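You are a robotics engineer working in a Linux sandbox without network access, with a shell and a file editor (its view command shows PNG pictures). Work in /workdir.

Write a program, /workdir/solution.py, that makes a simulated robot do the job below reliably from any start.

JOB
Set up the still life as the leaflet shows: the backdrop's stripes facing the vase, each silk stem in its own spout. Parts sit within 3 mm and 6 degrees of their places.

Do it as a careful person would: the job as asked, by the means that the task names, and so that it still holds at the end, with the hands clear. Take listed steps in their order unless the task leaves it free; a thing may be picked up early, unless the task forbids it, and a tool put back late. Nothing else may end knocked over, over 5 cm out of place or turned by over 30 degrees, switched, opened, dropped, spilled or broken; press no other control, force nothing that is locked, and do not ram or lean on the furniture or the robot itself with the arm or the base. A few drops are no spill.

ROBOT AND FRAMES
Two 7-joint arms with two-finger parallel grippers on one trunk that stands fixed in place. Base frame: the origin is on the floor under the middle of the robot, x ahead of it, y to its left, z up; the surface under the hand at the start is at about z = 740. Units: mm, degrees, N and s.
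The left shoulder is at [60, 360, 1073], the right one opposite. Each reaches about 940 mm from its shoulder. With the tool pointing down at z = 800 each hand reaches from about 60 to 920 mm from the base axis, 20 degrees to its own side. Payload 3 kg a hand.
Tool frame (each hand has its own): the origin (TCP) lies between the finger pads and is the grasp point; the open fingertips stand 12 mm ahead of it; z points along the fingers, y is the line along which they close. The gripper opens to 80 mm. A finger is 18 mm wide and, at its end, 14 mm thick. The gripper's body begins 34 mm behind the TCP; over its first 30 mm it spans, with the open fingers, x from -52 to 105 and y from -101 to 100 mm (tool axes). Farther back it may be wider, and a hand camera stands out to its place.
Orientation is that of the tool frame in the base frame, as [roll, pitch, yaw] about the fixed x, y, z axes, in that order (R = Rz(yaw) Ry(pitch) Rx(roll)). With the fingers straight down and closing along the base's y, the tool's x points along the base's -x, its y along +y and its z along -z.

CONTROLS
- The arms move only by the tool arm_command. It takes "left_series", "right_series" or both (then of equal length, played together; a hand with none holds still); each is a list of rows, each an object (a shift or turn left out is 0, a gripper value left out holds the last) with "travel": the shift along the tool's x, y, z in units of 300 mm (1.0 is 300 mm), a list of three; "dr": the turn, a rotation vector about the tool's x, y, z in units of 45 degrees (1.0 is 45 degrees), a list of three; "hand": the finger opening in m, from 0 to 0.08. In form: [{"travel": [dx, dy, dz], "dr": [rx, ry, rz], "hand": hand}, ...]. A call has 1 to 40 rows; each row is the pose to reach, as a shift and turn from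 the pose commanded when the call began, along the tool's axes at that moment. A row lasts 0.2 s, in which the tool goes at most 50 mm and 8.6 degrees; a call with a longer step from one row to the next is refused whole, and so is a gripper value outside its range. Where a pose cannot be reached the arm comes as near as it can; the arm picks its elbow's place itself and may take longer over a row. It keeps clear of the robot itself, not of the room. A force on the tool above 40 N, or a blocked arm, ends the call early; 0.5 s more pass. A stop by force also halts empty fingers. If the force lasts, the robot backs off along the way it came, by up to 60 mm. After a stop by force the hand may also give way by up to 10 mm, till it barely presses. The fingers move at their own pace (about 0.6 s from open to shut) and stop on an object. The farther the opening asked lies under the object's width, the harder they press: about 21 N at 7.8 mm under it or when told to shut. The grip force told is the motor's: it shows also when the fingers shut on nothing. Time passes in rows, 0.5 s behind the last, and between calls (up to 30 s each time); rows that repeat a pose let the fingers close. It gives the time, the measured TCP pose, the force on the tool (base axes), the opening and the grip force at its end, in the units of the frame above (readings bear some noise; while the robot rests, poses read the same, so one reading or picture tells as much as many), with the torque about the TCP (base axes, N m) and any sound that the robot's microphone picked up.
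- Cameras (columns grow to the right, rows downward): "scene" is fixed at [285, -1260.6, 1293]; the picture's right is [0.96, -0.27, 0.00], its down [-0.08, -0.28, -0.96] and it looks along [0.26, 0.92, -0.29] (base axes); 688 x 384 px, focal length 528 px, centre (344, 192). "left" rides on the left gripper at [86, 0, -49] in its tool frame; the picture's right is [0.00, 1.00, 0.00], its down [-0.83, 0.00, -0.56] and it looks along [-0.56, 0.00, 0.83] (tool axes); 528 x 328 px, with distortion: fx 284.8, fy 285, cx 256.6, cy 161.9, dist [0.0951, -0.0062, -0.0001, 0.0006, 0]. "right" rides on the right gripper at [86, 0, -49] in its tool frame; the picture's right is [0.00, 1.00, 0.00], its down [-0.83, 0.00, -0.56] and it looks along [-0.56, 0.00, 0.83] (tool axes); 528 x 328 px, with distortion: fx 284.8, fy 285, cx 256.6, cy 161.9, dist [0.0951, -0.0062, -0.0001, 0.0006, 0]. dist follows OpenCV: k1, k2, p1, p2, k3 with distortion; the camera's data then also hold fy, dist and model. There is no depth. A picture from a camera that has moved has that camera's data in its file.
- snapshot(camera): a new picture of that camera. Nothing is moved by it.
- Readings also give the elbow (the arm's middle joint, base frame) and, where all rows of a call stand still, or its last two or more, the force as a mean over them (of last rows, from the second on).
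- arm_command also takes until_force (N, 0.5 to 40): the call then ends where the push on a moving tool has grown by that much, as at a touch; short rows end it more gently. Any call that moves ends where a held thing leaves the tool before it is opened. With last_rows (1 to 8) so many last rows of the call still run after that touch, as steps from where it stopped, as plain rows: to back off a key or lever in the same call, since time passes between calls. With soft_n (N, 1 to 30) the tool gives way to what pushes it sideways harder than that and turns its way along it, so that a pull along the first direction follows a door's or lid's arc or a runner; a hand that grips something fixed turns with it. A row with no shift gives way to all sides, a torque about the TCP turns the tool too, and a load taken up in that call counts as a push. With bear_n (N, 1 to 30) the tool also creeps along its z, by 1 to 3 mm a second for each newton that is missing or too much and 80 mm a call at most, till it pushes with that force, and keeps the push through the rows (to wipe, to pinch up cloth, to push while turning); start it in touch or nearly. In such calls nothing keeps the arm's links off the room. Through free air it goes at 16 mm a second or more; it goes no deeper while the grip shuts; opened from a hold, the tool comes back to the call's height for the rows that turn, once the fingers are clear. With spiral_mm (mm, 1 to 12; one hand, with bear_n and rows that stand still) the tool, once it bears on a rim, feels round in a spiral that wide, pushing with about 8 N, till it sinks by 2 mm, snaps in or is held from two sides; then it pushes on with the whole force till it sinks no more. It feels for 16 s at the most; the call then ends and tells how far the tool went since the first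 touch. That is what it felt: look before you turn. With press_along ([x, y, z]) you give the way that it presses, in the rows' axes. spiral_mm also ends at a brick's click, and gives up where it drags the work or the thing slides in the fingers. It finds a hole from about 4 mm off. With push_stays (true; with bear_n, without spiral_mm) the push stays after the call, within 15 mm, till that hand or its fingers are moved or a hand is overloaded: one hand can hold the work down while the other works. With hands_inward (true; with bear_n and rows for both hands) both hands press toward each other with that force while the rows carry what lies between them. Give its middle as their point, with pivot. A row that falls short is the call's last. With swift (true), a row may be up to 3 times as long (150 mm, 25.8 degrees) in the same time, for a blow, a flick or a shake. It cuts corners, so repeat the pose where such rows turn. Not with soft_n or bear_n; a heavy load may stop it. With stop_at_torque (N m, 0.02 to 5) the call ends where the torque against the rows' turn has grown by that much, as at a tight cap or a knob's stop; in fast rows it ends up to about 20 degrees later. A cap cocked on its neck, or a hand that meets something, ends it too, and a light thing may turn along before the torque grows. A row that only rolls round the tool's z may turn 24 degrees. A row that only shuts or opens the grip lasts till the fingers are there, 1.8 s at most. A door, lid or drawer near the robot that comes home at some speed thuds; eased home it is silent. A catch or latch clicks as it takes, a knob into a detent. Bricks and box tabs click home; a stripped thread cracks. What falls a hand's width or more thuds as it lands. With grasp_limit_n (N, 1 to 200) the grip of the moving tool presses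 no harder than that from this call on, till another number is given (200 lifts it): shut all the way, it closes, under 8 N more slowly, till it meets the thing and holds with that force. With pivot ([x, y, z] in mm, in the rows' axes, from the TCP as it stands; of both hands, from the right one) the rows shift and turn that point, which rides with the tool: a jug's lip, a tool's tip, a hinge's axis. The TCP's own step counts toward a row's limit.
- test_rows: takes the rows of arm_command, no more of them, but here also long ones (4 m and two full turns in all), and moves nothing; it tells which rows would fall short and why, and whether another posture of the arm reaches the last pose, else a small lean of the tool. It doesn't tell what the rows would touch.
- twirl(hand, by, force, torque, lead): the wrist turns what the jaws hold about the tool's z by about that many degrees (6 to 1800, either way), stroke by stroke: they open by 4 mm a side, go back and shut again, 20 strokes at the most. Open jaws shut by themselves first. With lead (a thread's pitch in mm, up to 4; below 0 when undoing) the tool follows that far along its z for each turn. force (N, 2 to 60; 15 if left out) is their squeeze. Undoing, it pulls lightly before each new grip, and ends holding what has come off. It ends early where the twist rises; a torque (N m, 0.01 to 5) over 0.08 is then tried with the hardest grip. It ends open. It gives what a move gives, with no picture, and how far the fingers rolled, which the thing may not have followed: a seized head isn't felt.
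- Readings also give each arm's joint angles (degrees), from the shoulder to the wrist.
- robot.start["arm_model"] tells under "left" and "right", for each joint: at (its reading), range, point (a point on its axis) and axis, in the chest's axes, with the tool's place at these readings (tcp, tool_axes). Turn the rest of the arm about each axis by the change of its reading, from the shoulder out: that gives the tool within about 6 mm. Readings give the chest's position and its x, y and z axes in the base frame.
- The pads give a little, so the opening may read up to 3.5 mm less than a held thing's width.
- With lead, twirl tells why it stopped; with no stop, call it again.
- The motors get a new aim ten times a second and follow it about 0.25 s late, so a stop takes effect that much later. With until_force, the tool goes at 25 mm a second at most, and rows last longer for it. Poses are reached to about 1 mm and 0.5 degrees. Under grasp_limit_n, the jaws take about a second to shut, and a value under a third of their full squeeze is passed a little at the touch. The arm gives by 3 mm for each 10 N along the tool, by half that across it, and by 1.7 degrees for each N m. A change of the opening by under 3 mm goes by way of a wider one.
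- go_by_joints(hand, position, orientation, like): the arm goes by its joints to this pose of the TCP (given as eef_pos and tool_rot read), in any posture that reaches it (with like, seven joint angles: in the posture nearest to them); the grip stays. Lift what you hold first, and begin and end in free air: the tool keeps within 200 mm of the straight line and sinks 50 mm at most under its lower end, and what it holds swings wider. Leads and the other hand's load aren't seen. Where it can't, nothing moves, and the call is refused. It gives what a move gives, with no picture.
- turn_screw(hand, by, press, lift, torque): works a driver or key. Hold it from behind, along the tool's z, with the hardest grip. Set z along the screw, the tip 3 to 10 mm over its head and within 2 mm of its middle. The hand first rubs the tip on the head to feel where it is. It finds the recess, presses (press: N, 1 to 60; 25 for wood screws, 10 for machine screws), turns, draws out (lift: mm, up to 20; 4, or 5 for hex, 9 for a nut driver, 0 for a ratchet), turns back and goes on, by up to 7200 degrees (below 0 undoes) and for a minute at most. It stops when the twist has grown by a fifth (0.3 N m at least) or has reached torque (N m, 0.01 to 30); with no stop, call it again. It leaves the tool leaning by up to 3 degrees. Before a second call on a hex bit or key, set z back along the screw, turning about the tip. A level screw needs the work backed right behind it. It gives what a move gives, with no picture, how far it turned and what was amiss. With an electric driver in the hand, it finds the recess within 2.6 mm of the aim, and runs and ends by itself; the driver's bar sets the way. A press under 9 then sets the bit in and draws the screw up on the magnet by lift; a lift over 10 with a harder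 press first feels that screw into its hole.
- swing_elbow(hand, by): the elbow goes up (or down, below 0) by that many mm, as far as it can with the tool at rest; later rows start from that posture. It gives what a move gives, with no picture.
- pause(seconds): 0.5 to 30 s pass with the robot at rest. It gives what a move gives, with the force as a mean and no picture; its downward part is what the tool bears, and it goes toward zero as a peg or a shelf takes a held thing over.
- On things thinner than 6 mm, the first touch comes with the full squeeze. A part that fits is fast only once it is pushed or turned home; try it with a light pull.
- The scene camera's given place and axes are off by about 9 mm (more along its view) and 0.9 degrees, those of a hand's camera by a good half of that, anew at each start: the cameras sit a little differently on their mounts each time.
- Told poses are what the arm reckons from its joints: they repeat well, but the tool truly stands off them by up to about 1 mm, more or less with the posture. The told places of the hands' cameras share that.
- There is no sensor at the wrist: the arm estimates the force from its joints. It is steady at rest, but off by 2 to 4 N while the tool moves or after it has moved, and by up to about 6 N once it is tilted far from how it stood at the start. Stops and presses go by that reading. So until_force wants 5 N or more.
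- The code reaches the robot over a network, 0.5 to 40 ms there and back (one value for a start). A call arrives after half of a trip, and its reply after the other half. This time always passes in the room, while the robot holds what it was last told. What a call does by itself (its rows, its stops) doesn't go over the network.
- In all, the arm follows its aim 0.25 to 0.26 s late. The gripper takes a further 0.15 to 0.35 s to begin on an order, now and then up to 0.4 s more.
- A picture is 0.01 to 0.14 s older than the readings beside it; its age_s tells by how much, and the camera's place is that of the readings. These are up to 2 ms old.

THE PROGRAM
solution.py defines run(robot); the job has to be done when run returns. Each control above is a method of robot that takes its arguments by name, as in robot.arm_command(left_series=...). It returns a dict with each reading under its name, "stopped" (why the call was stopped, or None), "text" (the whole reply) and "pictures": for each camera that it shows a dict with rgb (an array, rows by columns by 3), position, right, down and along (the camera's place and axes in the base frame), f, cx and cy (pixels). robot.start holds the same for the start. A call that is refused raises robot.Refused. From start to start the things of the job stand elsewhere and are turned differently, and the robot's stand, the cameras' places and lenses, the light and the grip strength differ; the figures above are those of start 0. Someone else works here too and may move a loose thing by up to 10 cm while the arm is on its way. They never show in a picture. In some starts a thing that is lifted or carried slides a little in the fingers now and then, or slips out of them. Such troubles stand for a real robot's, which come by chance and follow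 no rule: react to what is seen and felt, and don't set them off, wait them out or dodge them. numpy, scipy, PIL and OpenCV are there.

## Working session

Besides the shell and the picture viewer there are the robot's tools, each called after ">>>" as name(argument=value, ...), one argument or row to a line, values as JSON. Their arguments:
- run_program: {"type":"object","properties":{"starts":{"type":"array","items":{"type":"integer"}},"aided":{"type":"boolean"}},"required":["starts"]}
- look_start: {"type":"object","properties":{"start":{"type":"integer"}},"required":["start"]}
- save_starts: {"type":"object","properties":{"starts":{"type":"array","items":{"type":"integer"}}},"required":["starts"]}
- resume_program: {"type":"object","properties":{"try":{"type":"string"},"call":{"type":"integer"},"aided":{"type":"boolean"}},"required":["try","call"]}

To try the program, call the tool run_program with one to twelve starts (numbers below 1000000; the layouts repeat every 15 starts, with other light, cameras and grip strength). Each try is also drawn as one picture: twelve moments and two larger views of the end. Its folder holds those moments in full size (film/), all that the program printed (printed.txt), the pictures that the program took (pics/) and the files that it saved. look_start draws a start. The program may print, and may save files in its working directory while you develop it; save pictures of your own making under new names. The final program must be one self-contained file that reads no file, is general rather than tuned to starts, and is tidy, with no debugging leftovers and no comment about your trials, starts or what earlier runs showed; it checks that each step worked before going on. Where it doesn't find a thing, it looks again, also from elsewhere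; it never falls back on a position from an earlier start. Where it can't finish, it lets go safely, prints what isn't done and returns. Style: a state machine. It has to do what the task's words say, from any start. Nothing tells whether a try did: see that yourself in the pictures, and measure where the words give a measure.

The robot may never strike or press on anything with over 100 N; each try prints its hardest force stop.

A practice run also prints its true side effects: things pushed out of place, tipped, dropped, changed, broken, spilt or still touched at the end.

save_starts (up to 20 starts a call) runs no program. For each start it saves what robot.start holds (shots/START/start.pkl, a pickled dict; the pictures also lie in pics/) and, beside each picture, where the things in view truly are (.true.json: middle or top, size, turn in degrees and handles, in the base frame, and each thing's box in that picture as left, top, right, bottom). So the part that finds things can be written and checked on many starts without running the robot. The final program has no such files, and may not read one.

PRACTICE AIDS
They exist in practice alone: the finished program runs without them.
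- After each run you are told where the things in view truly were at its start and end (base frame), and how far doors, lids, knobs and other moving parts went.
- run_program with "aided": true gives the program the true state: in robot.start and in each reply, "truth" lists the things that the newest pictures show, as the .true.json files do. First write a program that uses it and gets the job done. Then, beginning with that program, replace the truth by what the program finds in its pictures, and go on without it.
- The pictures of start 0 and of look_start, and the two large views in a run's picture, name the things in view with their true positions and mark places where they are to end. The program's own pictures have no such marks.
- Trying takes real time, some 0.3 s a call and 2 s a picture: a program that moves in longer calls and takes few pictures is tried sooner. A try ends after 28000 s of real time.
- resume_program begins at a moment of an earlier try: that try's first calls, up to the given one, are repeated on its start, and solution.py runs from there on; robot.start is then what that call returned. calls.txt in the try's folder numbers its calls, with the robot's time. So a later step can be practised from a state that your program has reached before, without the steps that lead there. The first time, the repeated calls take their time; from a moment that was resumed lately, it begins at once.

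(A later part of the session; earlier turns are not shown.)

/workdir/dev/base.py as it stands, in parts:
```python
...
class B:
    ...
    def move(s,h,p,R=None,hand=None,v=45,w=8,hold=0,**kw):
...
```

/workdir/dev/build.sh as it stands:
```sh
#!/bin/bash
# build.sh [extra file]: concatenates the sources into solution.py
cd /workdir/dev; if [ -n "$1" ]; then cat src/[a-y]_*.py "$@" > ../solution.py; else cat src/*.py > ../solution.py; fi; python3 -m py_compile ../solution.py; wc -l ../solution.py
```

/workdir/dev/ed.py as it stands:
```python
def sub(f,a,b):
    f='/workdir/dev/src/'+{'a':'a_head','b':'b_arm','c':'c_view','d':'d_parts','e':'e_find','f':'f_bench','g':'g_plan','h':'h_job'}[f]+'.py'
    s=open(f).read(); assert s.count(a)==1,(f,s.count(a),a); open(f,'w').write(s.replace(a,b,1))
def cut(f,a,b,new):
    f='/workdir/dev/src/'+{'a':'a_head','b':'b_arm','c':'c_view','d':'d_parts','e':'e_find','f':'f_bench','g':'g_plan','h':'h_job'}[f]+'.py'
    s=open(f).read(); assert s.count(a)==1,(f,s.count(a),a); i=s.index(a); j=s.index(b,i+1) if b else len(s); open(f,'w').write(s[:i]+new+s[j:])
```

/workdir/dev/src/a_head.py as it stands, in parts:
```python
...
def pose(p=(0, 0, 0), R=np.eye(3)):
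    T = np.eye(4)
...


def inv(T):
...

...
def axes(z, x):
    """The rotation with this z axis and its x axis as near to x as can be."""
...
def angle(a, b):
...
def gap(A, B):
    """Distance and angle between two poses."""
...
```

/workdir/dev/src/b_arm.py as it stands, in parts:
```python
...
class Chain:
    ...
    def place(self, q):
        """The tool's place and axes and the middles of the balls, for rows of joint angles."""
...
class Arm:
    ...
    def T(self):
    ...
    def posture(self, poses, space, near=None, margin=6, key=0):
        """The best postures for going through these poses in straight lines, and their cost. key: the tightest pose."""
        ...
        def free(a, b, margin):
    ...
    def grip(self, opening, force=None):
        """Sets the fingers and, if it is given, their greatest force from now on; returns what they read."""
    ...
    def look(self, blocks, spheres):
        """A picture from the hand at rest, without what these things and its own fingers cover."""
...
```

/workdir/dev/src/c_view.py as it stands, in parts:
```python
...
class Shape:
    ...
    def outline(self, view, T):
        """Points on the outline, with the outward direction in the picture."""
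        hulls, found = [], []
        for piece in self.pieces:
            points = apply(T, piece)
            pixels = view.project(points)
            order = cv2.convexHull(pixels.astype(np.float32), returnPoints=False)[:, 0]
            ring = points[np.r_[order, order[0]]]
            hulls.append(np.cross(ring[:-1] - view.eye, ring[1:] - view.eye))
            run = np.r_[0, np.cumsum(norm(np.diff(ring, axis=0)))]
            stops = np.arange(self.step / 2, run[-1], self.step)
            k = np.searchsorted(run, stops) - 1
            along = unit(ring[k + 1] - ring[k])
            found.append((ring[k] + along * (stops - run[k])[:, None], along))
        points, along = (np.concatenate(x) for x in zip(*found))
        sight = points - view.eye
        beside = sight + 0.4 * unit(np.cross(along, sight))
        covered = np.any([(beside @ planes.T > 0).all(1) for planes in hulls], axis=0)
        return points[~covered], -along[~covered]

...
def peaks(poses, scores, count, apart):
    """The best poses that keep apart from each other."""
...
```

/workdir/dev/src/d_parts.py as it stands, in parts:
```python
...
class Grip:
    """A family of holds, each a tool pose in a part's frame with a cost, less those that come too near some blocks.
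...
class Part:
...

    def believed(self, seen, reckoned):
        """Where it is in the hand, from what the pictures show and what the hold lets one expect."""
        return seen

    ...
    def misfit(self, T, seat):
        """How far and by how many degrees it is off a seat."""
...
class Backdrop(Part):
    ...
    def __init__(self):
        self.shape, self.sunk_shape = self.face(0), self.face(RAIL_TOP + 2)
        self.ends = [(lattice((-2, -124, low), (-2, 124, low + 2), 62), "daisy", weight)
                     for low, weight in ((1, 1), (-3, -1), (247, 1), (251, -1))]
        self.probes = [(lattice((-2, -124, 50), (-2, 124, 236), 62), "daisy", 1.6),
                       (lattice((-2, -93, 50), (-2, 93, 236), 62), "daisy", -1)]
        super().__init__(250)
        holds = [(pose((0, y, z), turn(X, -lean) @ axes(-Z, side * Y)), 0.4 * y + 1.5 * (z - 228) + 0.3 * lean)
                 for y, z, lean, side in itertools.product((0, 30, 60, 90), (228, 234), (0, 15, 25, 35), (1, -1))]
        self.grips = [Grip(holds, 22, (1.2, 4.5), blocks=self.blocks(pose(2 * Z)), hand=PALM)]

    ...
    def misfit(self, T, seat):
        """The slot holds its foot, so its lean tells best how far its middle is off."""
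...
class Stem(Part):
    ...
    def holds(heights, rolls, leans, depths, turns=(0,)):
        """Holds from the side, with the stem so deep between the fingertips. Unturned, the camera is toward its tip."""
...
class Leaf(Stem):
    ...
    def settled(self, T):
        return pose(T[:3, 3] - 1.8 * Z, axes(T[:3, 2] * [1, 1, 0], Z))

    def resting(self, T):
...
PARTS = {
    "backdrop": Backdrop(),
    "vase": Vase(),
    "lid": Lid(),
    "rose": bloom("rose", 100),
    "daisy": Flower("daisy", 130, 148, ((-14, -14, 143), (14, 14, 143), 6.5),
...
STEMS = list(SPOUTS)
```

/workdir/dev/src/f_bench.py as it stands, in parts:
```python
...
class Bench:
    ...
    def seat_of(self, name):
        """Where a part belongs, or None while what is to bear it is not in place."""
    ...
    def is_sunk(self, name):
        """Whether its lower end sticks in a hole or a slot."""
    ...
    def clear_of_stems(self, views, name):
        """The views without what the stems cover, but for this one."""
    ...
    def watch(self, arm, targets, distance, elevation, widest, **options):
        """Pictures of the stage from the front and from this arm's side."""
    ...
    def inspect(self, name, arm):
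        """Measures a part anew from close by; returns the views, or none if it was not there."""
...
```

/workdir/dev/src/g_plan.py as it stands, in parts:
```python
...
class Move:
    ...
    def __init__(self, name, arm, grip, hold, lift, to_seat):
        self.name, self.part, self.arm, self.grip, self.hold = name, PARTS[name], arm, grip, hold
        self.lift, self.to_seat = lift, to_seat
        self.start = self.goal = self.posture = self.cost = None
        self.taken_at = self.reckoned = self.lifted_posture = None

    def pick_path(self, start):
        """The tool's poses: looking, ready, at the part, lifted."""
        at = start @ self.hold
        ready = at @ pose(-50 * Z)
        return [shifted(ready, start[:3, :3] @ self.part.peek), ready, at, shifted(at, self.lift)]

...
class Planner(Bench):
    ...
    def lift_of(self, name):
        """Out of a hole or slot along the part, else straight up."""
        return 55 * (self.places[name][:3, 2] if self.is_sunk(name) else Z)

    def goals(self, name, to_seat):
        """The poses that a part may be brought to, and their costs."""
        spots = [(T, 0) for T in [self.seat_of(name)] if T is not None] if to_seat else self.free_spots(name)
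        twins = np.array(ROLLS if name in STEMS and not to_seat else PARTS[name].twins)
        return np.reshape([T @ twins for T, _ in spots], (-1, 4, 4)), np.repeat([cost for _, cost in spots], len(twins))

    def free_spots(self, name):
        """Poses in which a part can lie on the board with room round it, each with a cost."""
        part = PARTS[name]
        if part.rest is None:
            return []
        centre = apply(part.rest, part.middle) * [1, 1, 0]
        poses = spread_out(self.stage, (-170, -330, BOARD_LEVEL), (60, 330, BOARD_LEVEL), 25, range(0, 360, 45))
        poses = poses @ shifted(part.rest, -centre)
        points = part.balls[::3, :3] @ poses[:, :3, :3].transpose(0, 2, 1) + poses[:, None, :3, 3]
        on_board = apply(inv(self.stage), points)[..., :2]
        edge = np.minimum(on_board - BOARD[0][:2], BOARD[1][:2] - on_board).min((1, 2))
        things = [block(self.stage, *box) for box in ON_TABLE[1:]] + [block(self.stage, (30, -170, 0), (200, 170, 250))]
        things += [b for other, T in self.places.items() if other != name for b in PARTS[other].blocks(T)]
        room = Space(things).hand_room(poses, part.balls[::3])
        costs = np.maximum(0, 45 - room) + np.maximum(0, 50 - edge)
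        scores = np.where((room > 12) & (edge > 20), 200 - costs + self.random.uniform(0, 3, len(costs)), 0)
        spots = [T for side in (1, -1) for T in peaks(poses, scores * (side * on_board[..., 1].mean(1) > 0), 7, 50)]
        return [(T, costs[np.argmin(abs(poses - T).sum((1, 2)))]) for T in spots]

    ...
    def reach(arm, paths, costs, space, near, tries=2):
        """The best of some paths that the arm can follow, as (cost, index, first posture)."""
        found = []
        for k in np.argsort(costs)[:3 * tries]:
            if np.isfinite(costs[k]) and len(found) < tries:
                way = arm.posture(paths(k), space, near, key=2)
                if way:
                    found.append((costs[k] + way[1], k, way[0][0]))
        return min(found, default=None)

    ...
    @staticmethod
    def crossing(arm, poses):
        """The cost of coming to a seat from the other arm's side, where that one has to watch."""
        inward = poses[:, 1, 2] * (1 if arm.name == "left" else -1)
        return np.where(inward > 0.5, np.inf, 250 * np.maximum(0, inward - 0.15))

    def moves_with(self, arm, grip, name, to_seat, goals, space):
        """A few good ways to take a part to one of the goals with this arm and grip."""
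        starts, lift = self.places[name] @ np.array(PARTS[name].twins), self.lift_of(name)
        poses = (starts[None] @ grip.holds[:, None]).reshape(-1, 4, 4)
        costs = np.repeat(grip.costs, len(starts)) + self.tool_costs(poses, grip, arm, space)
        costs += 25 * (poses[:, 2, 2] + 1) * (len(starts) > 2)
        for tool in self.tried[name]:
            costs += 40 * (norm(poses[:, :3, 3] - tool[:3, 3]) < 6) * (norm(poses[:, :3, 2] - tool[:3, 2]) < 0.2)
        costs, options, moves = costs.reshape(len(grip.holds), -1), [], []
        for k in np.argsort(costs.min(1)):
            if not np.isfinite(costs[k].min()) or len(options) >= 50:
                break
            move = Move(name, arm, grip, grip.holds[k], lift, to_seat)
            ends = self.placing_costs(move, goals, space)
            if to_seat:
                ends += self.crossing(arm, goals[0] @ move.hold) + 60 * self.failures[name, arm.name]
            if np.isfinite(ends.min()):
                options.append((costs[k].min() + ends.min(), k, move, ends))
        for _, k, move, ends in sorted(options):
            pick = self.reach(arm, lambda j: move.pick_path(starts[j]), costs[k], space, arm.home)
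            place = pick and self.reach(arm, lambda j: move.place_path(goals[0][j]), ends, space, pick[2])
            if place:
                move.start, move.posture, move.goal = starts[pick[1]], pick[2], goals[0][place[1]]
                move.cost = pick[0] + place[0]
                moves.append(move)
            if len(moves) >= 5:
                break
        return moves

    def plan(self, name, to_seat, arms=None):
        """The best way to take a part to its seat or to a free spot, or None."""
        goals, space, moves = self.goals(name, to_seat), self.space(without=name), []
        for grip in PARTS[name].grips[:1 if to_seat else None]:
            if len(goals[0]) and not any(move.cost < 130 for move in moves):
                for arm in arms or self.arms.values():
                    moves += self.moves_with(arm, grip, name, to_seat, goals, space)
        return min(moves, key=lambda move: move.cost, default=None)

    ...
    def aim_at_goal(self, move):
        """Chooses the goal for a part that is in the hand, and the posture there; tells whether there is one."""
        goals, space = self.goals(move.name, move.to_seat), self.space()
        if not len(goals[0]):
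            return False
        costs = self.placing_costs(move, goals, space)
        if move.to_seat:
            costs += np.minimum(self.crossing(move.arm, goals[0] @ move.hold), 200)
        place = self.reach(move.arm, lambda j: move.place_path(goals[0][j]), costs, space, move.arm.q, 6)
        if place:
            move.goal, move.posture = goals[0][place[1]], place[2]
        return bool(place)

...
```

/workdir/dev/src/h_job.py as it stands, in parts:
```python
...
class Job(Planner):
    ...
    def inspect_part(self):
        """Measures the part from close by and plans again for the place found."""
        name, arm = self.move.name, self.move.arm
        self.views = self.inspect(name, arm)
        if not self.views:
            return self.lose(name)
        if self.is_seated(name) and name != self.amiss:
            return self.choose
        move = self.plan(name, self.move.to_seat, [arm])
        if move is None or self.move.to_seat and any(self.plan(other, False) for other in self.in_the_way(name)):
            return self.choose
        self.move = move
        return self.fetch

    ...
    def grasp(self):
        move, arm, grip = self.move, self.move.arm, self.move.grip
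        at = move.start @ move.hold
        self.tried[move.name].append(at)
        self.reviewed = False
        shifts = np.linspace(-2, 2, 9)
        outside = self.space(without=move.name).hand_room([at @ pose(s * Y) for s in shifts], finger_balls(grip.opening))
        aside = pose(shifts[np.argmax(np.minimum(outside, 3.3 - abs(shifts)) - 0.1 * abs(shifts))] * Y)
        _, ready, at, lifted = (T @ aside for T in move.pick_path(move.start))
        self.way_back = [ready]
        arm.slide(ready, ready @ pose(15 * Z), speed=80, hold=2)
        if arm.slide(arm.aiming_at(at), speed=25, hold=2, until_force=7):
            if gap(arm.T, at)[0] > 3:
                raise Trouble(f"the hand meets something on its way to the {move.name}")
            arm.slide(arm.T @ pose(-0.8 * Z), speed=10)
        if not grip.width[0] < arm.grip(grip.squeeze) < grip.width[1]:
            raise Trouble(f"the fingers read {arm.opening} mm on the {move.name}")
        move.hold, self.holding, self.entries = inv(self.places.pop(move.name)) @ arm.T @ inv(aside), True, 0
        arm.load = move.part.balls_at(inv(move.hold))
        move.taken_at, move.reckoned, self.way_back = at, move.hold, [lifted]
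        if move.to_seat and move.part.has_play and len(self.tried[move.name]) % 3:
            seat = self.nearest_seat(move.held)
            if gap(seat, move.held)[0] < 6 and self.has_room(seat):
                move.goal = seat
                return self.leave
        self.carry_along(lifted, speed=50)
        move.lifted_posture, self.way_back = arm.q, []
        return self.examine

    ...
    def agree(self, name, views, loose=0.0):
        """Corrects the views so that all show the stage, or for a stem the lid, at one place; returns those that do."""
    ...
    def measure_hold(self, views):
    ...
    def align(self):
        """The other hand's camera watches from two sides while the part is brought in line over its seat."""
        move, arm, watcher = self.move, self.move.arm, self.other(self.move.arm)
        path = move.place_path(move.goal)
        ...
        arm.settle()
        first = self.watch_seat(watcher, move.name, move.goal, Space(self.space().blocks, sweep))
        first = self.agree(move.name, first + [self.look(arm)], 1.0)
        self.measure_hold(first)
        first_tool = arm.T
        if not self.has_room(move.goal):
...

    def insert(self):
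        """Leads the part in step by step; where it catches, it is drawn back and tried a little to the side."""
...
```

View /tmp/o.png

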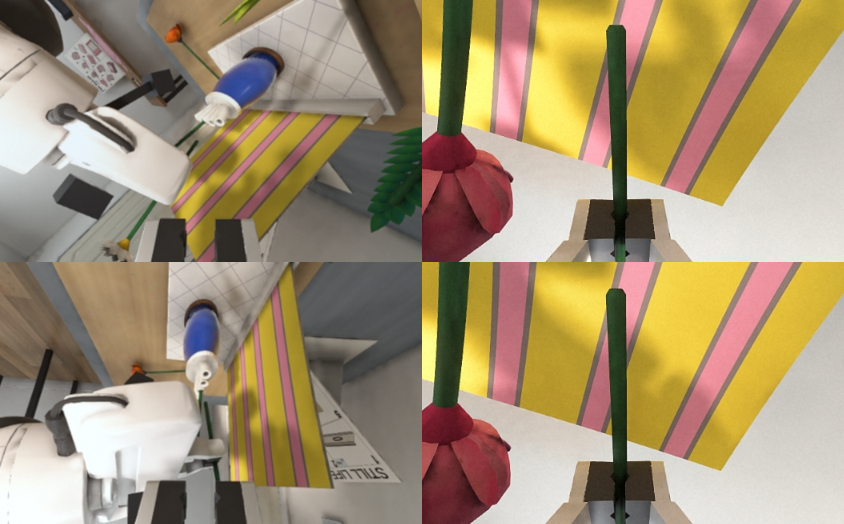

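```bash
cd /workdir/dev; grep -n "fern" ../runs/033_start324/debug.txt | grep -v "fit#" | head -40 | cut -c1-160 | sed 's/  */ /g'
```

```text
40: . place fern [ 12.1 224.2 -11.4] z[-0.02 0. 1. ] y[-0.05 1. -0. ] 
41: . true silk fern [ 10.5 223.6 67. ] -90.0 0
189:inspect_part #212 t312 r389 cpu31 fern left ASIDE c87 o11 hold[-0.9 -2.6 65.2] z[ 0.31 0.86 -0.41]
193:fetch #219 t325 r400 cpu32 fern left ASIDE c159 o11 hold[-2.4 -8.8 72.1] z[ 0.24 0.88 -0.41]
203:carry #232 t343 r419 cpu33 fern left ASIDE c159 o11 hold[-2.5 -8.8 72. ] z[ 0.24 0.88 -0.41]
219:!! the fern is not where it should be
233: . place fern [-121.2 -11. -13.4] z[-0.31 -0.95 0. ] y[ 0.95 -0.31 -0. ] [153.8 130.5]
234: . true silk fern [-145.5 -86.4 -14. ] -18.0 90
553:inspect_part #585 t885 r1110 cpu68 fern left seat c146 o11 hold[-10. 0. 66.] z[1. 0. 0.]
559:fetch #592 t900 r1123 cpu69 fern left seat c132 o11 hold[-10. 0. 66.] z[1. 0. 0.]
571:carry #605 t916 r1143 cpu69 fern left seat c132 o11 hold[-10.3 -0.1 66.4] z[1. 0. 0.]
602:insert #627 t942 r1178 cpu72 fern left seat c132 o11 hold[-13. -1.8 63.2] z[1. 0. 0.08]
633: . place fern [-22.6 24.3 100.1] z[0.02 0.65 0.76] y[ 0.09 0.75 -0.65] [2.7 7.2]
634: . true silk fern [-20.5 75.6 160. ] 84.0 40
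635:inspect_part #666 t1008 r1260 cpu77 fern right seat c80 o11 hold[-2.9 0. 60.6] z[ 0.98 0. -0.21]
639:fetch #674 t1021 r1274 cpu78 fern right seat c79 o11 hold[-2.9 0. 60.6] z[ 0.98 0. -0.21]
654:carry #687 t1037 r1292 cpu79 fern right seat c79 o11 hold[-3.2 0.3 60.8] z[ 0.98 0. -0.2 ]
663:!! align: the fern is not to be made out in the hand
666:carry #694 t1047 r1307 cpu81 fern right seat c79 o11 hold[-3.2 0.3 60.8] z[ 0.98 0. -0.2 ]
675:!! align: the fern is not to be made out in the hand
678:carry #701 t1057 r1322 cpu82 fern right seat c79 o11 hold[-3.2 0.3 60.8] z[ 0.98 0. -0.2 ]
687:!! align: the fern is not to be made out in the hand
690:carry #710 t1072 r1342 cpu85 fern right ASIDE c79 o11 hold[-3.2 0.3 60.8] z[ 0.98 0. -0.2 ]
710: . place fern [ -87.3 -224.4 -12.1] z[ 0.71 -0.71 -0.01] y[-0.71 -0.71 0. ] [281.2 114.7]
711: . true silk fern [ -31.5 -281.4 -14. ] 45.0 90
741:inspect_part #744 t1133 r1400 cpu89 fern right seat c232 o11 hold[-10. 0. 66.] z[1. 0. 0.]
747:fetch #750 t1142 r1409 cpu90 fern right seat c234 o11 hold[-10. 0. 66.] z[1. 0. 0.]
759:carry #762 t1154 r1425 cpu90 fern right seat c234 o11 hold[-10. 0.2 66.1] z[ 1. -0. 0.]
774:!! align: the fern is not to be made out in the hand
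777:carry #777 t1178 r1457 cpu93 fern right seat c234 o11 hold[-10. 0.2 66.1] z[ 1. -0. 0.]
787:!! align: the fern is not to be made out in the hand
790:carry #790 t1199 r1484 cpu96 fern right seat c234 o11 hold[-10. 0.2 66.1] z[ 1. -0. 0.]
800:!! align: the fern is not to be made out in the hand
803:carry #800 t1211 r1500 cpu98 fern right ASIDE c234 o11 hold[-10. 0.2 66.1] z[ 1. -0. 0.]
823: . place fern [-135. -174.8 -12.1] z[ 0.7 -0.71 -0.01] y[-0.72 -0.7 0. ] [256.7 115. ]
824: . true silk fern [ -79.5 -232.4 -14. ] 44.0 90
850:inspect_part #829 t1258 r1552 cpu103 fern right seat c289 o11 hold[-10. 0. 66.] z[1. 0. 0.]
856:fetch #835 t1270 r1562 cpu104 fern right seat c288 o11 hold[-10. 0. 66.] z[1. 0. 0.]
868:carry #847 t1282 r1575 cpu105 fern right seat c288 o11 hold[-10.1 0.1 65.8] z[ 1. -0.01 -0. ]
881:carry #858 t1302 r1597 cpu107 fern right seat c288 o11 hold[-10.1 0.1 65.8] z[ 1. -0.01 -0. ]
```

```bash
cd /workdir/dev; cp -r src src_old6; cat > /tmp/e1.py <<'EOF'
import sys; sys.path.insert(0,'/workdir/dev')
from ed import *
# card is taken upright
sub('d','''    def believed(self, seen, reckoned):
        """Where it is in the hand, from what the pictures show and what the hold lets one expect."""
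''','''    def gripped(self, T):
        """The pose that the closing fingers give it."""
        return T

    def believed(self, seen, reckoned):
        """Where it is in the hand, from what the pictures show and what the hold lets one expect."""
''')
sub('d','''    def believed(self, seen, reckoned):
        """Across the card''','''    def gripped(self, T):
        """Where it leans in a slot, they set it upright."""
        return pose(T[:3, 3], axes(Z, T[:3, 0])) if angle(T[:3, 2], Z) < 5 else T

    def believed(self, seen, reckoned):
        """Across the card''')
sub('d','Grip(holds, 22, (1.2, 4.5)','Grip(holds, 44, (1.2, 4.5)')
sub('d','''        return pose(T[:3, 3] - 1.8 * Z, axes(T[:3, 2] * [1, 1, 0], Z))
''','''        return pose(T[:3, 3] - 1.8 * Z, axes(T[:3, 2] * [1, 1, 0], Z)) if abs(T[2, 2]) < 0.3 else T
''')
sub('g','''        at = start @ self.hold
        ready''','''        at = self.part.gripped(start) @ self.hold
        ready''')
sub('g','''        return 55 * (self.places[name][:3, 2] if self.is_sunk(name) else Z)''','''        return 55 * (PARTS[name].gripped(self.places[name])[:3, 2] if self.is_sunk(name) else Z)''')
sub('g','''        poses = (starts[None] @ grip.holds[:, None]).reshape(-1, 4, 4)
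''','''        poses = (np.array([PARTS[name].gripped(T) for T in starts]) @ grip.holds[:, None]).reshape(-1, 4, 4)
''')
cut('g','''        found = []
        for k in np.argsort(costs)[:3 * tries]:''','''        return min(found, default=None)''','''        found, barred = [], []
        for k in np.argsort(costs):
            if not np.isfinite(costs[k]) or len(found) >= tries or len(barred) >= 3 * tries:
                break
            path = paths(k)
            if not any(np.less(gap(path[2], T), (20, 14)).all() for T in barred):
                way = arm.posture(path, space, near, key=2)
                if way:
                    found.append((costs[k] + way[1], k, way[0][0]))
                else:
                    barred.append(path[2])
''')
sub('g','self.start = self.goal = self.posture = self.cost = None','self.start = self.goal = self.posture = self.cost = None\n        self.spots = []')
sub('g','''    def goals(self, name, to_seat):
        """The poses that a part may be brought to, and their costs."""
        spots = [(T, 0) for T in [self.seat_of(name)] if T is not None] if to_seat else self.free_spots(name)
''','''    def goals(self, name, to_seat, spots=()):
        """The poses that a part may be brought to, and their costs. spots: some that are known to be free."""
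        spots = [(T, 0) for T in [self.seat_of(name)] if T is not None] if to_seat else [*spots, *self.free_spots(name)]
''')
sub('g','''                move.cost = pick[0] + place[0]
''','''                move.cost, move.spots = pick[0] + place[0], [] if to_seat else [(move.goal, goals[1][place[1]])]
''')
sub('g','''    def plan(self, name, to_seat, arms=None):
        """The best way to take a part to its seat or to a free spot, or None."""
        goals, space, moves = self.goals(name, to_seat), self.space(without=name), []''','''    def plan(self, name, to_seat, arms=None, spots=()):
        """The best way to take a part to its seat or to a free spot, or None."""
        goals, space, moves = self.goals(name, to_seat, spots), self.space(without=name), []''')
sub('g','goals, space = self.goals(move.name, move.to_seat), self.space()','goals, space = self.goals(move.name, move.to_seat, move.spots), self.space()')
sub('h','move = self.plan(name, self.move.to_seat, [arm])','move = self.plan(name, self.move.to_seat, [arm], self.move.spots)')
sub('h','''        at = move.start @ move.hold
        self.tried''','''        at = move.pick_path(move.start)[2]
        self.tried''')
sub('h','''        move.hold, self.holding, self.entries = inv(self.places.pop(move.name)) @ arm.T @ inv(aside), True, 0
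''','''        move.hold = inv(move.part.gripped(self.places.pop(move.name))) @ arm.T @ inv(aside)
        self.holding, self.entries = True, 0
''')
sub('h',' and move.part.has_play and len(self.tried[move.name]) % 3:',' and move.part.has_play:')
sub('h','''        first = self.agree(move.name, first + [self.look(arm)], 1.0)
        self.measure_hold(first)
''','''        own = self.look(arm)
        first = self.agree(move.name, first + [own], 1.0)
        if sum(view.hand == watcher.name for view in first) < 2:
            first = self.clear_of_stems([own], move.name) + [view for view in first if view.hand == watcher.name]
        self.measure_hold(first)
''')
EOF
grep -n "class View" -A4 src/c_view.py | head; ./lq 033_start294 "fern left ASIDE" 26 150
```

```text
13:class View:
14-    """One picture with its camera. Colours are balanced so that the stage is neutral."""
15-
16-    def __init__(self, picture, mount=np.eye(4), white=np.ones(3)):
17-        self.raw = picture["rgb"].astype(np.float32)
inspect_part #260 fern left ASIDE c127 o11 hold[-1.9 -7.1 59.3] z[0.24 0.88 -0.41]
fetch #267 fern left ASIDE c116 o11 hold[-0.9 -2.6 65.2] z[0.31 0.86 -0.41]
 . #268 cmd left rows5 op11.4 F[-1.0, 0.1, 0.6] 
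grasp #272 
 . #274 cmd left rows4 op11.4 F[-0.7, -1.8, 0.6] T[10.9 224.2 67.] yaw-90 B[20.4 253. 81.9] yaw-89 
 . #276 cmd left rows10 op11.4 F[-2.2, -0.8, -0.1] T[10.9 224.2 67.] yaw-90 B[10.5 222.6 67.7] yaw-89 
 . #278 cmd left rows5 op3.9 F[-2.9, -0.9, 0.0] T[10.9 224.2 67.] yaw-89 B[10.4 222.6 67.7] yaw-89 
 . #280 cmd left rows6 op3.9 F[-1.2, -0.4, 1.0] T[10.9 223.2 122.] yaw-89 B[10.5 221.1 122.8] yaw-89 
examine #280 
carry #280 fern left ASIDE c116 o11 hold[-1. -2.8 65.4] z[0.31 0.86 -0.41]
lay_down #280 
 . #281 cmd left rows14 op3.9 F[-1.8, -1.3, -0.8] STOP row 7 (left hand): TOUCH 
 . #282 cmd left rows1 op3.9 F[-1.7, -1.7, -0.9] 
leave_aside #282 
 . #283 cmd left rows5 op10.8 F[-2.2, -2.4, -1.1] 
 . #284 cmd left rows6 op10.8 F[-1.9, -2.2, -1.6] 
 . MOVED striped backdrop [56.9 -0.8 125.] -90.0 -> [39.9 -11.8 125.] -87.0 3
 . MOVED flat vase [-22.1 -1.8 44.] 90.0 -> [-46.1 -16.8 44.] 93.0 0
 . MOVED five spout lid [-22.1 -2.8 103.] 90.0 -> [-46.1 -16.8 103.] 93.0 0
 . MOVED silk daisy [-199.1 22.2 -6.] -67.0 -> [-224.1 -0.8 -6.] -65.0 79
 . MOVED silk rose [132.9 155.2 -10.] 166.0 -> [134.9 152.2 -16.] 162.0 82
 . MOVED silk poppy [-178.1 131.2 -6.] 7.0 -> [-208.1 109.2 -6.] 10.0 81
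 . MOVED silk leaf sprig [-110.1 224.2 66.] -90.0 -> [-145.1 205.2 66.] -88.0 1
 . MOVED still life board [-49.1 -0.8 -2.] -90.0 -> [-73.1 -16.8 -2.] -87.0 0
 . MOVED still life stage [0.9 -0.8 3.] -90.0 -> [-23.1 -14.8 3.] -87.0 0
 . MOVED silk poppy [-208.1 109.2 -6.] 10.0 -> [-209.1 108.2 -6.] 10.0 81
```

```bash
cd /workdir/dev; python3 - <<'EOF'
s=open('/tmp/e1.py').read()
s=s.replace('''        if sum(view.hand == watcher.name for view in first) < 2:
            first = self.clear_of_stems([own], move.name) + [view for view in first if view.hand == watcher.name]
''','''        if len(first) < 2:
            first = self.clear_of_stems([own], move.name) + first
''')
s+='''
sub('h','MOST_TROUBLES = 14, 9, 3, 40','MOST_TROUBLES = 20, 9, 3, 40')
sub('h',"""        self.eyes, self.shunned = [], self.shunned + self.eyes
        return self.choose if self.inspect(name, self.nearest_arm""","""        self.eyes, self.shunned = [], self.shunned + self.eyes
        self.leeway[name] *= 1.3 if (self.misfit(name) < 5 * np.array(PARTS[name].tolerance)).all() else 1
        return self.choose if self.inspect(name, self.nearest_arm""")
sub('h','self.leeway[move.name] *= 1.12','self.leeway[move.name] *= 1.12 if move.name in STEMS else 1.06')
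'''
open('/tmp/e1.py','w').write(s)
EOF
python3 /tmp/e1.py; cat t10.py; time python3 t10.py 9 2>&1 | tail -20
```

```text
from dv import *
import sys
class FakeRobot:
    def __init__(s,k): s.start=load(f'/workdir/shots/{k}/start.pkl')
NM={'rose':'silk rose','daisy':'silk daisy','poppy':'silk poppy'}
LAY=load('layouts.pkl')
for k in map(int,sys.argv[1:]) if sys.argv[1:] else range(15):
    b=Planner(FakeRobot(k)); b.stage,b.leaflet,P=LAY[k]; b.places=dict(P); b.searching=False; txt=[]
    if k==12:
        b.places['daisy']=b.stage@pose((4,274.6,-13),axes((.973,-.225,.052),-Z)); b.places['poppy']=b.stage@pose((-71,386,-28),axes((.10,-.14,.985),-X))
    for name in PARTS:
        for _ in range(7):
            t=time.time()
            m=b.next_move(name)
            if not m: txt.append(f'FAIL {name}'); b.places[name]=b.seat_of(name); break
            g=m.hold
            txt.append(f"{m.name}{'' if m.to_seat else '->ASIDE'} {m.arm.name[0]} {m.cost:.0f}"+(f" o{m.grip.opening} s{g[2,3]:.0f} b{-np.degrees(np.arcsin(g[2,2])):.0f}" if m.name in STEMS else '')+f" {time.time()-t:.0f}s")
            b.places[m.name]=m.goal if m.to_seat else m.part.settled(m.goal); txt[-1]+="" if m.to_seat else str(apply(inv(b.stage)@m.goal,m.part.middle)[:2].round())
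            if m.to_seat: break
    print(k,*txt,sep=' | ',flush=True)
9 | backdrop l 170 1s | vase r 57 0s | lid r 57 0s | fern->ASIDE l 116 o11 s65 b24 2s[-147. -159.] | rose->ASIDE l 365 o52 s126 b8 1s[-124.   37.] | rose r 131 o11 s73 b10 1s | daisy l 107 o11 s73 b10 1s | poppy r 104 o11 s67 b10 1s | sprig r 148 o11 s65 b17 0s | fern r 229 o11 s66 b-0 0s
real	0m6.608s
user	0m9.918s
sys	0m0.098s
```

```bash
cd /workdir/dev; cat > /tmp/e2.py <<'EOF'
import sys; sys.path.insert(0,'/workdir/dev')
from ed import *
sub('g','''        costs = np.maximum(0, 45 - room) + np.maximum(0, 50 - edge)
''','''        side = on_board[..., 1].mean(1)
        costs = np.maximum(0, 45 - room) + np.maximum(0, 50 - edge) + 0.015 * np.maximum(0, -side * part.seat[1, 3])
''')
sub('g','''        scores = np.where((room > 12) & (edge > 20), 200 - costs + self.random.uniform(0, 3, len(costs)), 0)
        spots = [T for side in (1, -1) for T in peaks(poses, scores * (side * on_board[..., 1].mean(1) > 0), 7, 50)]
''','''        scores = np.where((room > 12) & (edge > 20), 300 - costs + self.random.uniform(0, 3, len(costs)), 0)
        spots = [T for half in (side > 0, side < 0) for T in peaks(poses, scores * half, 10, 45)]
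''')
sub('g','''    def crossing(arm, poses):
        """The cost of coming to a seat from the other arm's side, where that one has to watch."""
        inward = poses[:, 1, 2] * (1 if arm.name == "left" else -1)
        return np.where(inward > 0.5, np.inf, 250 * np.maximum(0, inward - 0.15))
''','''    def crossing(move, goals):
        """The cost of coming to a seat on or from the other arm's side, where that one has to watch."""
        side = 1 if move.arm.name == "left" else -1
        inward = side * (goals[0] @ move.hold)[:, 1, 2]
        return np.where(inward > 0.5, np.inf, 250 * np.maximum(0, inward - 0.15) + 3 * max(0, -side * move.part.seat[1, 3]))
''')
sub('g','self.crossing(arm, goals[0] @ move.hold)','self.crossing(move, goals)')
sub('g','self.crossing(move.arm, goals[0] @ move.hold)','self.crossing(move, goals)')
EOF
python3 /tmp/e2.py; (python3 t10.py 0 1 2 3 4 5 6 > /tmp/a.txt 2>&1 &  OMP_NUM_THREADS=1 python3 t10.py 7 8 9 10 11 12 13 14 > /tmp/b.txt 2>&1; wait); cat /tmp/a.txt /tmp/b.txt | sed 's/ [0-9]*s\b//g; s/o11 //g; s/ s[0-9]* b-*[0-9]*//g; s/->ASIDE/>/g; s/  */ /g'
```

```text
0 | poppy> l 114[ -78. -208.] | backdrop l 48 | vase r 58 | lid r 53 | rose r 139 | daisy l 94 | poppy r 68 | sprig r 163 | fern l 92
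1 | backdrop l 72 | poppy> r 61[-124. -232.] | vase r 47 | lid l 52 | daisy> r 53[-170. 12.] | rose r 138 | daisy l 86 | poppy r 69 | sprig r 156 | fern l 92
2 | backdrop l 101 | vase r 70 | lid r 58 | rose l 87 | daisy> l 78[-170. -86.] | daisy l 115 | poppy r 118 | sprig r 145 | fern l 90
3 | rose> l 104[-124. -208.] | backdrop l 49 | vase r 53 | lid r 52 | rose r 91 | daisy l 93 | poppy> l 178 o60[-101. -232.] | poppy r 67 | sprig r 179 | fern l 94
4 | backdrop l 52 | vase r 68 | lid r 58 | rose r 160 | daisy l 121 | poppy l 247 | sprig r 171 | fern l 102
5 | poppy> r 157 o60[ -32. -306.] | backdrop l 91 | vase r 62 | lid r 65 | rose r 122 | daisy l 100 | poppy r 63 | sprig r 138 | fern l 96
6 | backdrop l 58 | vase r 53 | lid r 50 | rose l 198 | daisy l 118 | poppy r 98 | sprig r 231 | fern l 96
7 | poppy> l 110[ -78. -208.] | backdrop l 48 | vase r 62 | lid r 45 | rose r 103 | daisy l 190 | poppy r 66 | sprig r 230 | fern l 93
8 | lid> r 128[-147. -281.] | backdrop r 77 | vase r 79 | lid r 53 | rose l 182 | daisy l 98 | poppy r 89 | sprig r 157 | fern l 105
9 | backdrop l 170 | vase r 57 | lid r 57 | fern> l 124[-147. -86.] | rose> l 359 o52[-101. 281.] | rose l 168 | daisy l 107 | poppy r 104 | sprig r 148 | fern l 276
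10 | backdrop r 80 | vase r 58 | lid r 56 | rose r 147 | daisy l 124 | poppy r 173 | sprig r 158 | fern l 111
11 | poppy> l 100[ -78. -232.] | backdrop l 60 | vase r 59 | lid r 54 | rose l 111 | daisy l 178 | poppy r 66 | sprig r 141 | fern l 93
12 | poppy> l 97[-101. -208.] | backdrop l 106 | vase r 62 | lid r 57 | rose r 157 | daisy> l 281[-170. 61.] | daisy l 86 | poppy r 71 | sprig r 132 | fern l 106
13 | backdrop l 97 | vase r 53 | lid l 60 | rose r 140 | daisy l 94 | poppy l 185 | sprig r 132 | fern l 100
14 | vase> r 25[ 37. -306.] | rose> l 135[-101. -281.] | backdrop l 51 | vase r 53 | lid r 54 | rose r 117 | daisy l 130 | poppy r 93 | sprig r 193 | fern l 97
```

```bash
cd /workdir/dev; ./build.sh xlog.py; cd ../runs; ls -d 0{16,19,27,28,31,33}_* | wc -l; grep -H "slipped\|does not come along\|has turned\|left the tool" 0{16,19,2?,3?}_*/debug.txt | grep '!!' | sed 's/debug.txt:!! //; s/stopped in row.*//' | cut -c1-110
```

```text
2385 ../solution.py
66
016_start211/grasp: the poppy does not come along: 
016_start211/carry: the right arm was stopped on its way: stopped (right hand): the held thing left the tool; 
016_start214/grasp: the lid does not come along: 
016_start214/carry: the left arm was stopped on its way: stopped (left hand): the held thing left the tool; th
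019_start232/carry: the left arm was stopped on its way: stopped (left hand): the held thing left the tool; th
027_start243/carry: the left arm was stopped on its way: stopped (left hand): the held thing left the tool; th
027_start244/carry: the left arm was stopped on its way: stopped (left hand): the held thing left the tool; th
028_start257/carry: the right arm was stopped on its way: stopped (right hand): the held thing left the tool; 
028_start263/carry: the right arm was stopped on its way: stopped (right hand): the held thing left the tool; 
029_start257/align: the backdrop does not come along: 
029_start257/align: the backdrop does not come along: 
029_start257/align: the backdrop does not come along: 
029_start257/align: the backdrop does not come along: 
029_start257/align: the backdrop does not come along: 
029_start257/carry: the left arm was stopped on its way: stopped (left hand): the held thing left the tool; th
030_start263/carry: the right arm was stopped on its way: stopped (right hand): the held thing left the tool; 
031_start269/carry: the right arm was stopped on its way: stopped (right hand): the held thing left the tool; 
031_start269/carry: the sprig has slipped out
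031_start269/recover: the right arm was stopped on its way: stopped (right hand): the held thing left the tool
033_start286/examine: the right arm was stopped on its way: stopped (right hand): the held thing left the tool
033_start286/the daisy has turned in the fingers
033_start288/grasp: the poppy does not come along: 
033_start294/grasp: the backdrop does not come along: 
033_start324/align: the left arm was stopped on its way: stopped (right hand): the held thing left the tool; t
033_start339/carry: the left arm was stopped on its way: stopped (left hand): the held thing left the tool; th
```

>>> run_program(
  starts=[354,369,384,399,327,289],
  aided=true,
)

```text
start 354: the program ran to its end; ended at 929 s after 604 calls; force stops 0; side effects: none; picture: runs/034_start354/film.png
truly, at the start (base frame, mm): striped backdrop middle [705.0, 265.0, 877.0], turned 0.0 degrees; flat vase middle [624.0, -122.0, 796.0], turned 84.0 degrees; five spout lid middle [723.0, -298.0, 776.0], turned 142.0 degrees; silk fern middle [765.0, 150.0, 835.0], turned -90.0 degrees; silk daisy middle [555.0, -52.0, 762.0], turned -67.0 degrees; silk rose middle [887.0, 82.0, 758.0], turned 166.0 degrees; silk poppy middle [576.0, 57.0, 762.0], turned 7.0 degrees; silk leaf sprig middle [644.0, 150.0, 834.0], turned -90.0 degrees
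truly, at the end (base frame, mm): striped backdrop middle [813.0, -75.0, 893.0], turned -90.0 degrees; flat vase middle [733.0, -76.0, 812.0], turned 90.0 degrees; five spout lid middle [734.0, -76.0, 871.0], turned 90.0 degrees; silk fern middle [734.0, 1.0, 928.0], turned 84.0 degrees; silk daisy middle [734.0, -35.0, 936.0], turned -167.0 degrees; silk rose middle [730.0, -78.0, 934.0], turned 49.0 degrees; silk poppy middle [733.0, -119.0, 937.0], turned -12.0 degrees; silk leaf sprig middle [733.0, -152.0, 926.0], turned -85.0 degrees
the fern is not where it should be
The still life is set up.
stage [755.06 -74.75 768.01] calls 604 real 1023

start 369: the program ran to its end; ended at 1023 s after 687 calls; force stops 0; side effects: none; picture: runs/034_start369/film.png
truly, at the start (base frame, mm): striped backdrop middle [705.0, 265.0, 877.0], turned 0.0 degrees; flat vase middle [624.0, -122.0, 796.0], turned 84.0 degrees; five spout lid middle [723.0, -298.0, 776.0], turned 142.0 degrees; silk fern middle [765.0, 150.0, 835.0], turned -90.0 degrees; silk daisy middle [555.0, -52.0, 762.0], turned -67.0 degrees; silk rose middle [887.0, 82.0, 758.0], turned 166.0 degrees; silk poppy middle [576.0, 57.0, 762.0], turned 7.0 degrees; silk leaf sprig middle [644.0, 150.0, 834.0], turned -90.0 degrees
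truly, at the end (base frame, mm): striped backdrop middle [813.0, -74.0, 893.0], turned -90.0 degrees; flat vase middle [734.0, -76.0, 812.0], turned 89.0 degrees; five spout lid middle [734.0, -76.0, 871.0], turned 90.0 degrees; silk fern middle [733.0, 0.0, 928.0], turned 91.0 degrees; silk daisy middle [734.0, -35.0, 935.0], turned -162.0 degrees; silk rose middle [737.0, -75.0, 934.0], turned 100.0 degrees; silk poppy middle [732.0, -119.0, 938.0], turned -14.0 degrees; silk leaf sprig middle [734.0, -152.0, 927.0], turned -89.0 degrees
the fern is not where it should be
align: the poppy does not come in line
The still life is set up.
stage [755.54 -74.29 768.01] calls 687 real 1214

start 384: the program ran to its end; ended at 1894 s after 1413 calls; force stops 0; side effects: none; picture: runs/034_start384/film.png
truly, at the start (base frame, mm): striped backdrop middle [705.0, 265.0, 877.0], turned 0.0 degrees; flat vase middle [624.0, -122.0, 796.0], turned 84.0 degrees; five spout lid middle [723.0, -298.0, 776.0], turned 142.0 degrees; silk fern middle [765.0, 150.0, 835.0], turned -90.0 degrees; silk daisy middle [555.0, -52.0, 762.0], turned -67.0 degrees; silk rose middle [887.0, 82.0, 758.0], turned 166.0 degrees; silk poppy middle [576.0, 57.0, 762.0], turned 7.0 degrees; silk leaf sprig middle [644.0, 150.0, 834.0], turned -90.0 degrees
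truly, at the end (base frame, mm): striped backdrop middle [813.0, -74.0, 893.0], turned -90.0 degrees; flat vase middle [733.0, -76.0, 812.0], turned 90.0 degrees; five spout lid middle [733.0, -76.0, 871.0], turned 90.0 degrees; silk fern middle [629.0, -165.0, 754.0], turned 163.0 degrees; silk daisy middle [555.0, -52.0, 762.0], turned -68.0 degrees; silk rose middle [889.0, 20.0, 753.0], turned 142.0 degrees; silk poppy middle [576.0, 57.0, 762.0], turned 7.0 degrees; silk leaf sprig middle [644.0, 150.0, 834.0], turned -90.0 degrees
the fern is not where it should be
grasp: the rose does not come along: stopped in row 6 (left hand): the held thing left the tool; the commanded pose is now the measured one
carry: the rose has slipped out
the rose is not where it should be
no way is found to take the rose
the rose is not where it should be
no way is found to take the rose
the rose is not where it should be
no way is found to take the rose
the rose is not where it should be
no way is found to take the rose
the rose is not where it should be
no way is found to take the rose
the rose is not where it should be
no way is found to take the rose
the rose is not where it should be
no way is found to take the rose
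the rose is not where it should be
no way is found to take the rose
the rose is not where it should be
no way is found to take the rose
the rose is not where it should be
no way is found to take the rose
the rose is not where it should be
no way is found to take the rose
the rose is not where it should be
no way is found to take the rose
the rose is not where it should be
no way is found to take the rose
the rose is not where it should be
no way is found to take the rose
the rose is not where it should be
Not in place: rose, daisy, poppy, sprig, fern
stage [754.75 -73.96 768.03] calls 1413 real 1840

start 399: the program ran to its end; ended at 1272 s after 870 calls; force stops 0; side effects: none; picture: runs/034_start399/film.png
truly, at the start (base frame, mm): striped backdrop middle [705.0, 265.0, 877.0], turned 0.0 degrees; flat vase middle [624.0, -122.0, 796.0], turned 84.0 degrees; five spout lid middle [723.0, -298.0, 776.0], turned 142.0 degrees; silk fern middle [765.0, 150.0, 835.0], turned -90.0 degrees; silk daisy middle [555.0, -52.0, 762.0], turned -67.0 degrees; silk rose middle [887.0, 82.0, 758.0], turned 166.0 degrees; silk poppy middle [576.0, 57.0, 762.0], turned 7.0 degrees; silk leaf sprig middle [644.0, 150.0, 834.0], turned -90.0 degrees; still life stage middle [755.0, -75.0, 771.0], turned -90.0 degrees; still life board middle [705.0, -75.0, 766.0], turned -90.0 degrees
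truly, at the end (base frame, mm): striped backdrop middle [813.0, -75.0, 893.0], turned -90.0 degrees; flat vase middle [732.0, -75.0, 812.0], turned 90.0 degrees; five spout lid middle [732.0, -76.0, 871.0], turned 90.0 degrees; silk fern middle [731.0, 1.0, 928.0], turned 86.0 degrees; silk daisy middle [732.0, -35.0, 935.0], turned -175.0 degrees; silk rose middle [729.0, -79.0, 934.0], turned 46.0 degrees; silk poppy middle [732.0, -119.0, 938.0], turned -18.0 degrees; silk leaf sprig middle [732.0, -152.0, 927.0], turned -89.0 degrees
grasp: the backdrop does not come along: stopped in row 6 (left hand): the held thing left the tool; the commanded pose is now the measured one
the backdrop is not where it should be
no way is found to take the rose
the fern is not where it should be
grasp: the rose does not come along: None
the rose is not where it should be
The still life is set up.
stage [754.18 -75.27 768.  ] calls 870 real 1462

start 327: the program ran to its end; ended at 1244 s after 815 calls; force stops 0; side effects: none; picture: runs/034_start327/film.png
truly, at the start (base frame, mm): striped backdrop middle [705.0, 364.0, 877.0], turned 0.0 degrees; flat vase middle [725.0, -300.0, 796.0], turned 95.0 degrees; five spout lid middle [623.0, 14.0, 776.0], turned 71.0 degrees; silk fern middle [765.0, 250.0, 835.0], turned -90.0 degrees; silk daisy middle [831.0, 283.0, 759.0], turned 77.0 degrees; silk rose middle [576.0, 149.0, 759.0], turned 168.0 degrees; silk poppy middle [692.0, 400.0, 815.0], turned 36.0 degrees; silk leaf sprig middle [644.0, 250.0, 834.0], turned -90.0 degrees
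truly, at the end (base frame, mm): striped backdrop middle [813.0, 24.0, 893.0], turned -90.0 degrees; flat vase middle [733.0, 24.0, 812.0], turned 88.0 degrees; five spout lid middle [733.0, 24.0, 871.0], turned 87.0 degrees; silk fern middle [737.0, 101.0, 928.0], turned -93.0 degrees; silk daisy middle [736.0, 65.0, 936.0], turned 129.0 degrees; silk rose middle [730.0, 21.0, 934.0], turned 2.0 degrees; silk poppy middle [731.0, -18.0, 938.0], turned -98.0 degrees; silk leaf sprig middle [729.0, -52.0, 927.0], turned -93.0 degrees
the poppy is not where it should be
The still life is set up.
stage [754.69  24.95 768.04] calls 815 real 1385

start 289: the program ran to its end; ended at 1069 s after 694 calls; force stops 0; side effects: none; picture: runs/034_start289/film.png
truly, at the start (base frame, mm): striped backdrop middle [605.0, 415.0, 877.0], turned 0.0 degrees; flat vase middle [476.0, -116.0, 796.0], turned 132.0 degrees; five spout lid middle [499.0, -245.0, 776.0], turned -159.0 degrees; silk fern middle [665.0, 300.0, 835.0], turned -90.0 degrees; silk daisy middle [686.0, 497.0, 753.0], turned 89.0 degrees; silk rose middle [474.0, 199.0, 759.0], turned 107.0 degrees; silk poppy middle [754.0, 367.0, 759.0], turned -171.0 degrees; silk leaf sprig middle [544.0, 300.0, 834.0], turned -90.0 degrees; still life stage middle [655.0, 75.0, 771.0], turned -90.0 degrees; flower leaflet middle [898.0, -189.0, 873.0], turned -91.0 degrees; still life board middle [605.0, 75.0, 766.0], turned -90.0 degrees
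truly, at the end (base frame, mm): striped backdrop middle [713.0, 75.0, 893.0], turned -90.0 degrees; flat vase middle [634.0, 74.0, 812.0], turned 90.0 degrees; five spout lid middle [633.0, 74.0, 871.0], turned 90.0 degrees; silk fern middle [636.0, 150.0, 928.0], turned -92.0 degrees; silk daisy middle [633.0, 115.0, 935.0], turned 27.0 degrees; silk rose middle [629.0, 76.0, 934.0], turned 7.0 degrees; silk poppy middle [633.0, 31.0, 937.0], turned -11.0 degrees; silk leaf sprig middle [633.0, -2.0, 926.0], turned -87.0 degrees
the rose has turned in the fingers
the rose is not where it should be
insert: the poppy does not go in
The still life is set up.
stage [654.18  74.95 768.01] calls 694 real 1272
```

```bash
cd /workdir/dev; ./lg 034_start384 "inspect_part.* rose" 62 165 | grep -v " view "
```

```text
inspect_part #278 t410 r408 cpu34 rose left ASIDE c393 o52 hold[-17.8 -11.2 125.5] z[0.99 0.07 -0.14]
 . fit#59 rose v[66, 67] sh0.91 met[100, 90] d[-0.4 -0.2 -0.4] r[0.1 0.2 -0.] [116.3 90.6 -13.8] z[0.22 0.97 0.05] y[-0.98 0.22 0.]
 . fit#60 rose v[66, 67] sh0.93 met[104, 90] d[0.8 -0.5 1.6] r[-0. -0. 0.] [116.6 89.3 -14.7] z[0.22 0.97 0.05] y[-0.98 0.22 0.]
fetch #286 t425 r430 cpu35 rose left ASIDE c404 o52 hold[-17.8 -11.2 125.5] z[0.99 0.07 -0.14]
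 . #287 cmd left rows10 op52.0 F[1.1, -0.5, -0.8] 
 . fit#61 rose v[66, 67, 68] sh0.83 met[102, 89, 70] d[-0.7 0.2 -0.] r[0. 0.1 0.] [116. 89.4 -14.2] z[0.22 0.97 0.04] y[-0.84 0.21 -0.5]
 . fit#62 rose v[66, 67, 68] sh0.81 met[102, 92, 61] d[0.3 0. 1.7] r[-0.1 -0.4 0.] [116.1 89. -14.5] z[0.21 0.98 0.05] y[-0.84 0.21 -0.5]
grasp #291 t433 r440 cpu35 
 . #292 cmd left rows4 op52.0 F[-0.3, 0.1, -0.4] 
 . #293 cmd left rows10 op52.0 F[-0.1, -1.3, -0.2] 
 . #294 cmd left rows10 op24.0 F[0.4, -1.0, -1.0] 
 . #295 cmd left rows6 op13.5 F[-0.2, -0.5, -2.2] STOP row 6 (left hand): the held thing left the tool 
!! grasp: the rose does not come along: STOP row 6 (left hand): the held thing left the tool; the commanded pose is now the measured one
recover #295 t444 r453 cpu35 
 . #296 cmd left rows1 op0.0 F[-0.1, -0.5, -1.0] 
examine #296 t445 r454 cpu35 
carry #296 t445 r454 cpu35 rose left ASIDE c404 o52 hold[-17.1 -11. 125.7] z[0.99 0.07 -0.14]
 . #297 swing left to [116. 183. 88.] err1 extra+0.0 op0.0 
 . #298 swing left to [75. 228. 119.] err0 extra-0.0 op0.0 
 . #299 swing left to [-3. 287. 132.] err0 extra+0.1 op0.0 
 . #300 swing left to [-5. 281. 53.] err0 extra+0.1 op0.0 
!! carry: the rose has slipped out
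recover #300 t451 r462 cpu35 
!! the rose is not where it should be
search #301 t454 r465 cpu35 
choose #301 t454 r465 cpu35 
search #301 t454 r465 cpu35 
 . #324 swing right to err8 extra+0.3 op21.5 
 . #327 swing right to err18 extra+0.2 DETOUR op21.5 
choose #329 t485 r507 cpu36 
search #329 t485 r507 cpu36 
choose #330 t487 r509 cpu36 
search #330 t487 r509 cpu36 
 . #337 swing left to err7 extra+0.1 op0.0 
choose #358 t520 r545 cpu37 
 . place rose [123.3 26.1 -22.5] z[0.11 0.99 0.13] y[-0.99 0.11 -0.] [190.6 82.6]
 . true silk rose [134.3 94. -15.] 142.0 81
 . true small rose gouache pot [77.3 726. -8.] -99.0 0
reconsider #358 t520 r545 cpu38 
!! no way is found to take the rose
!! the rose is not where it should be
```

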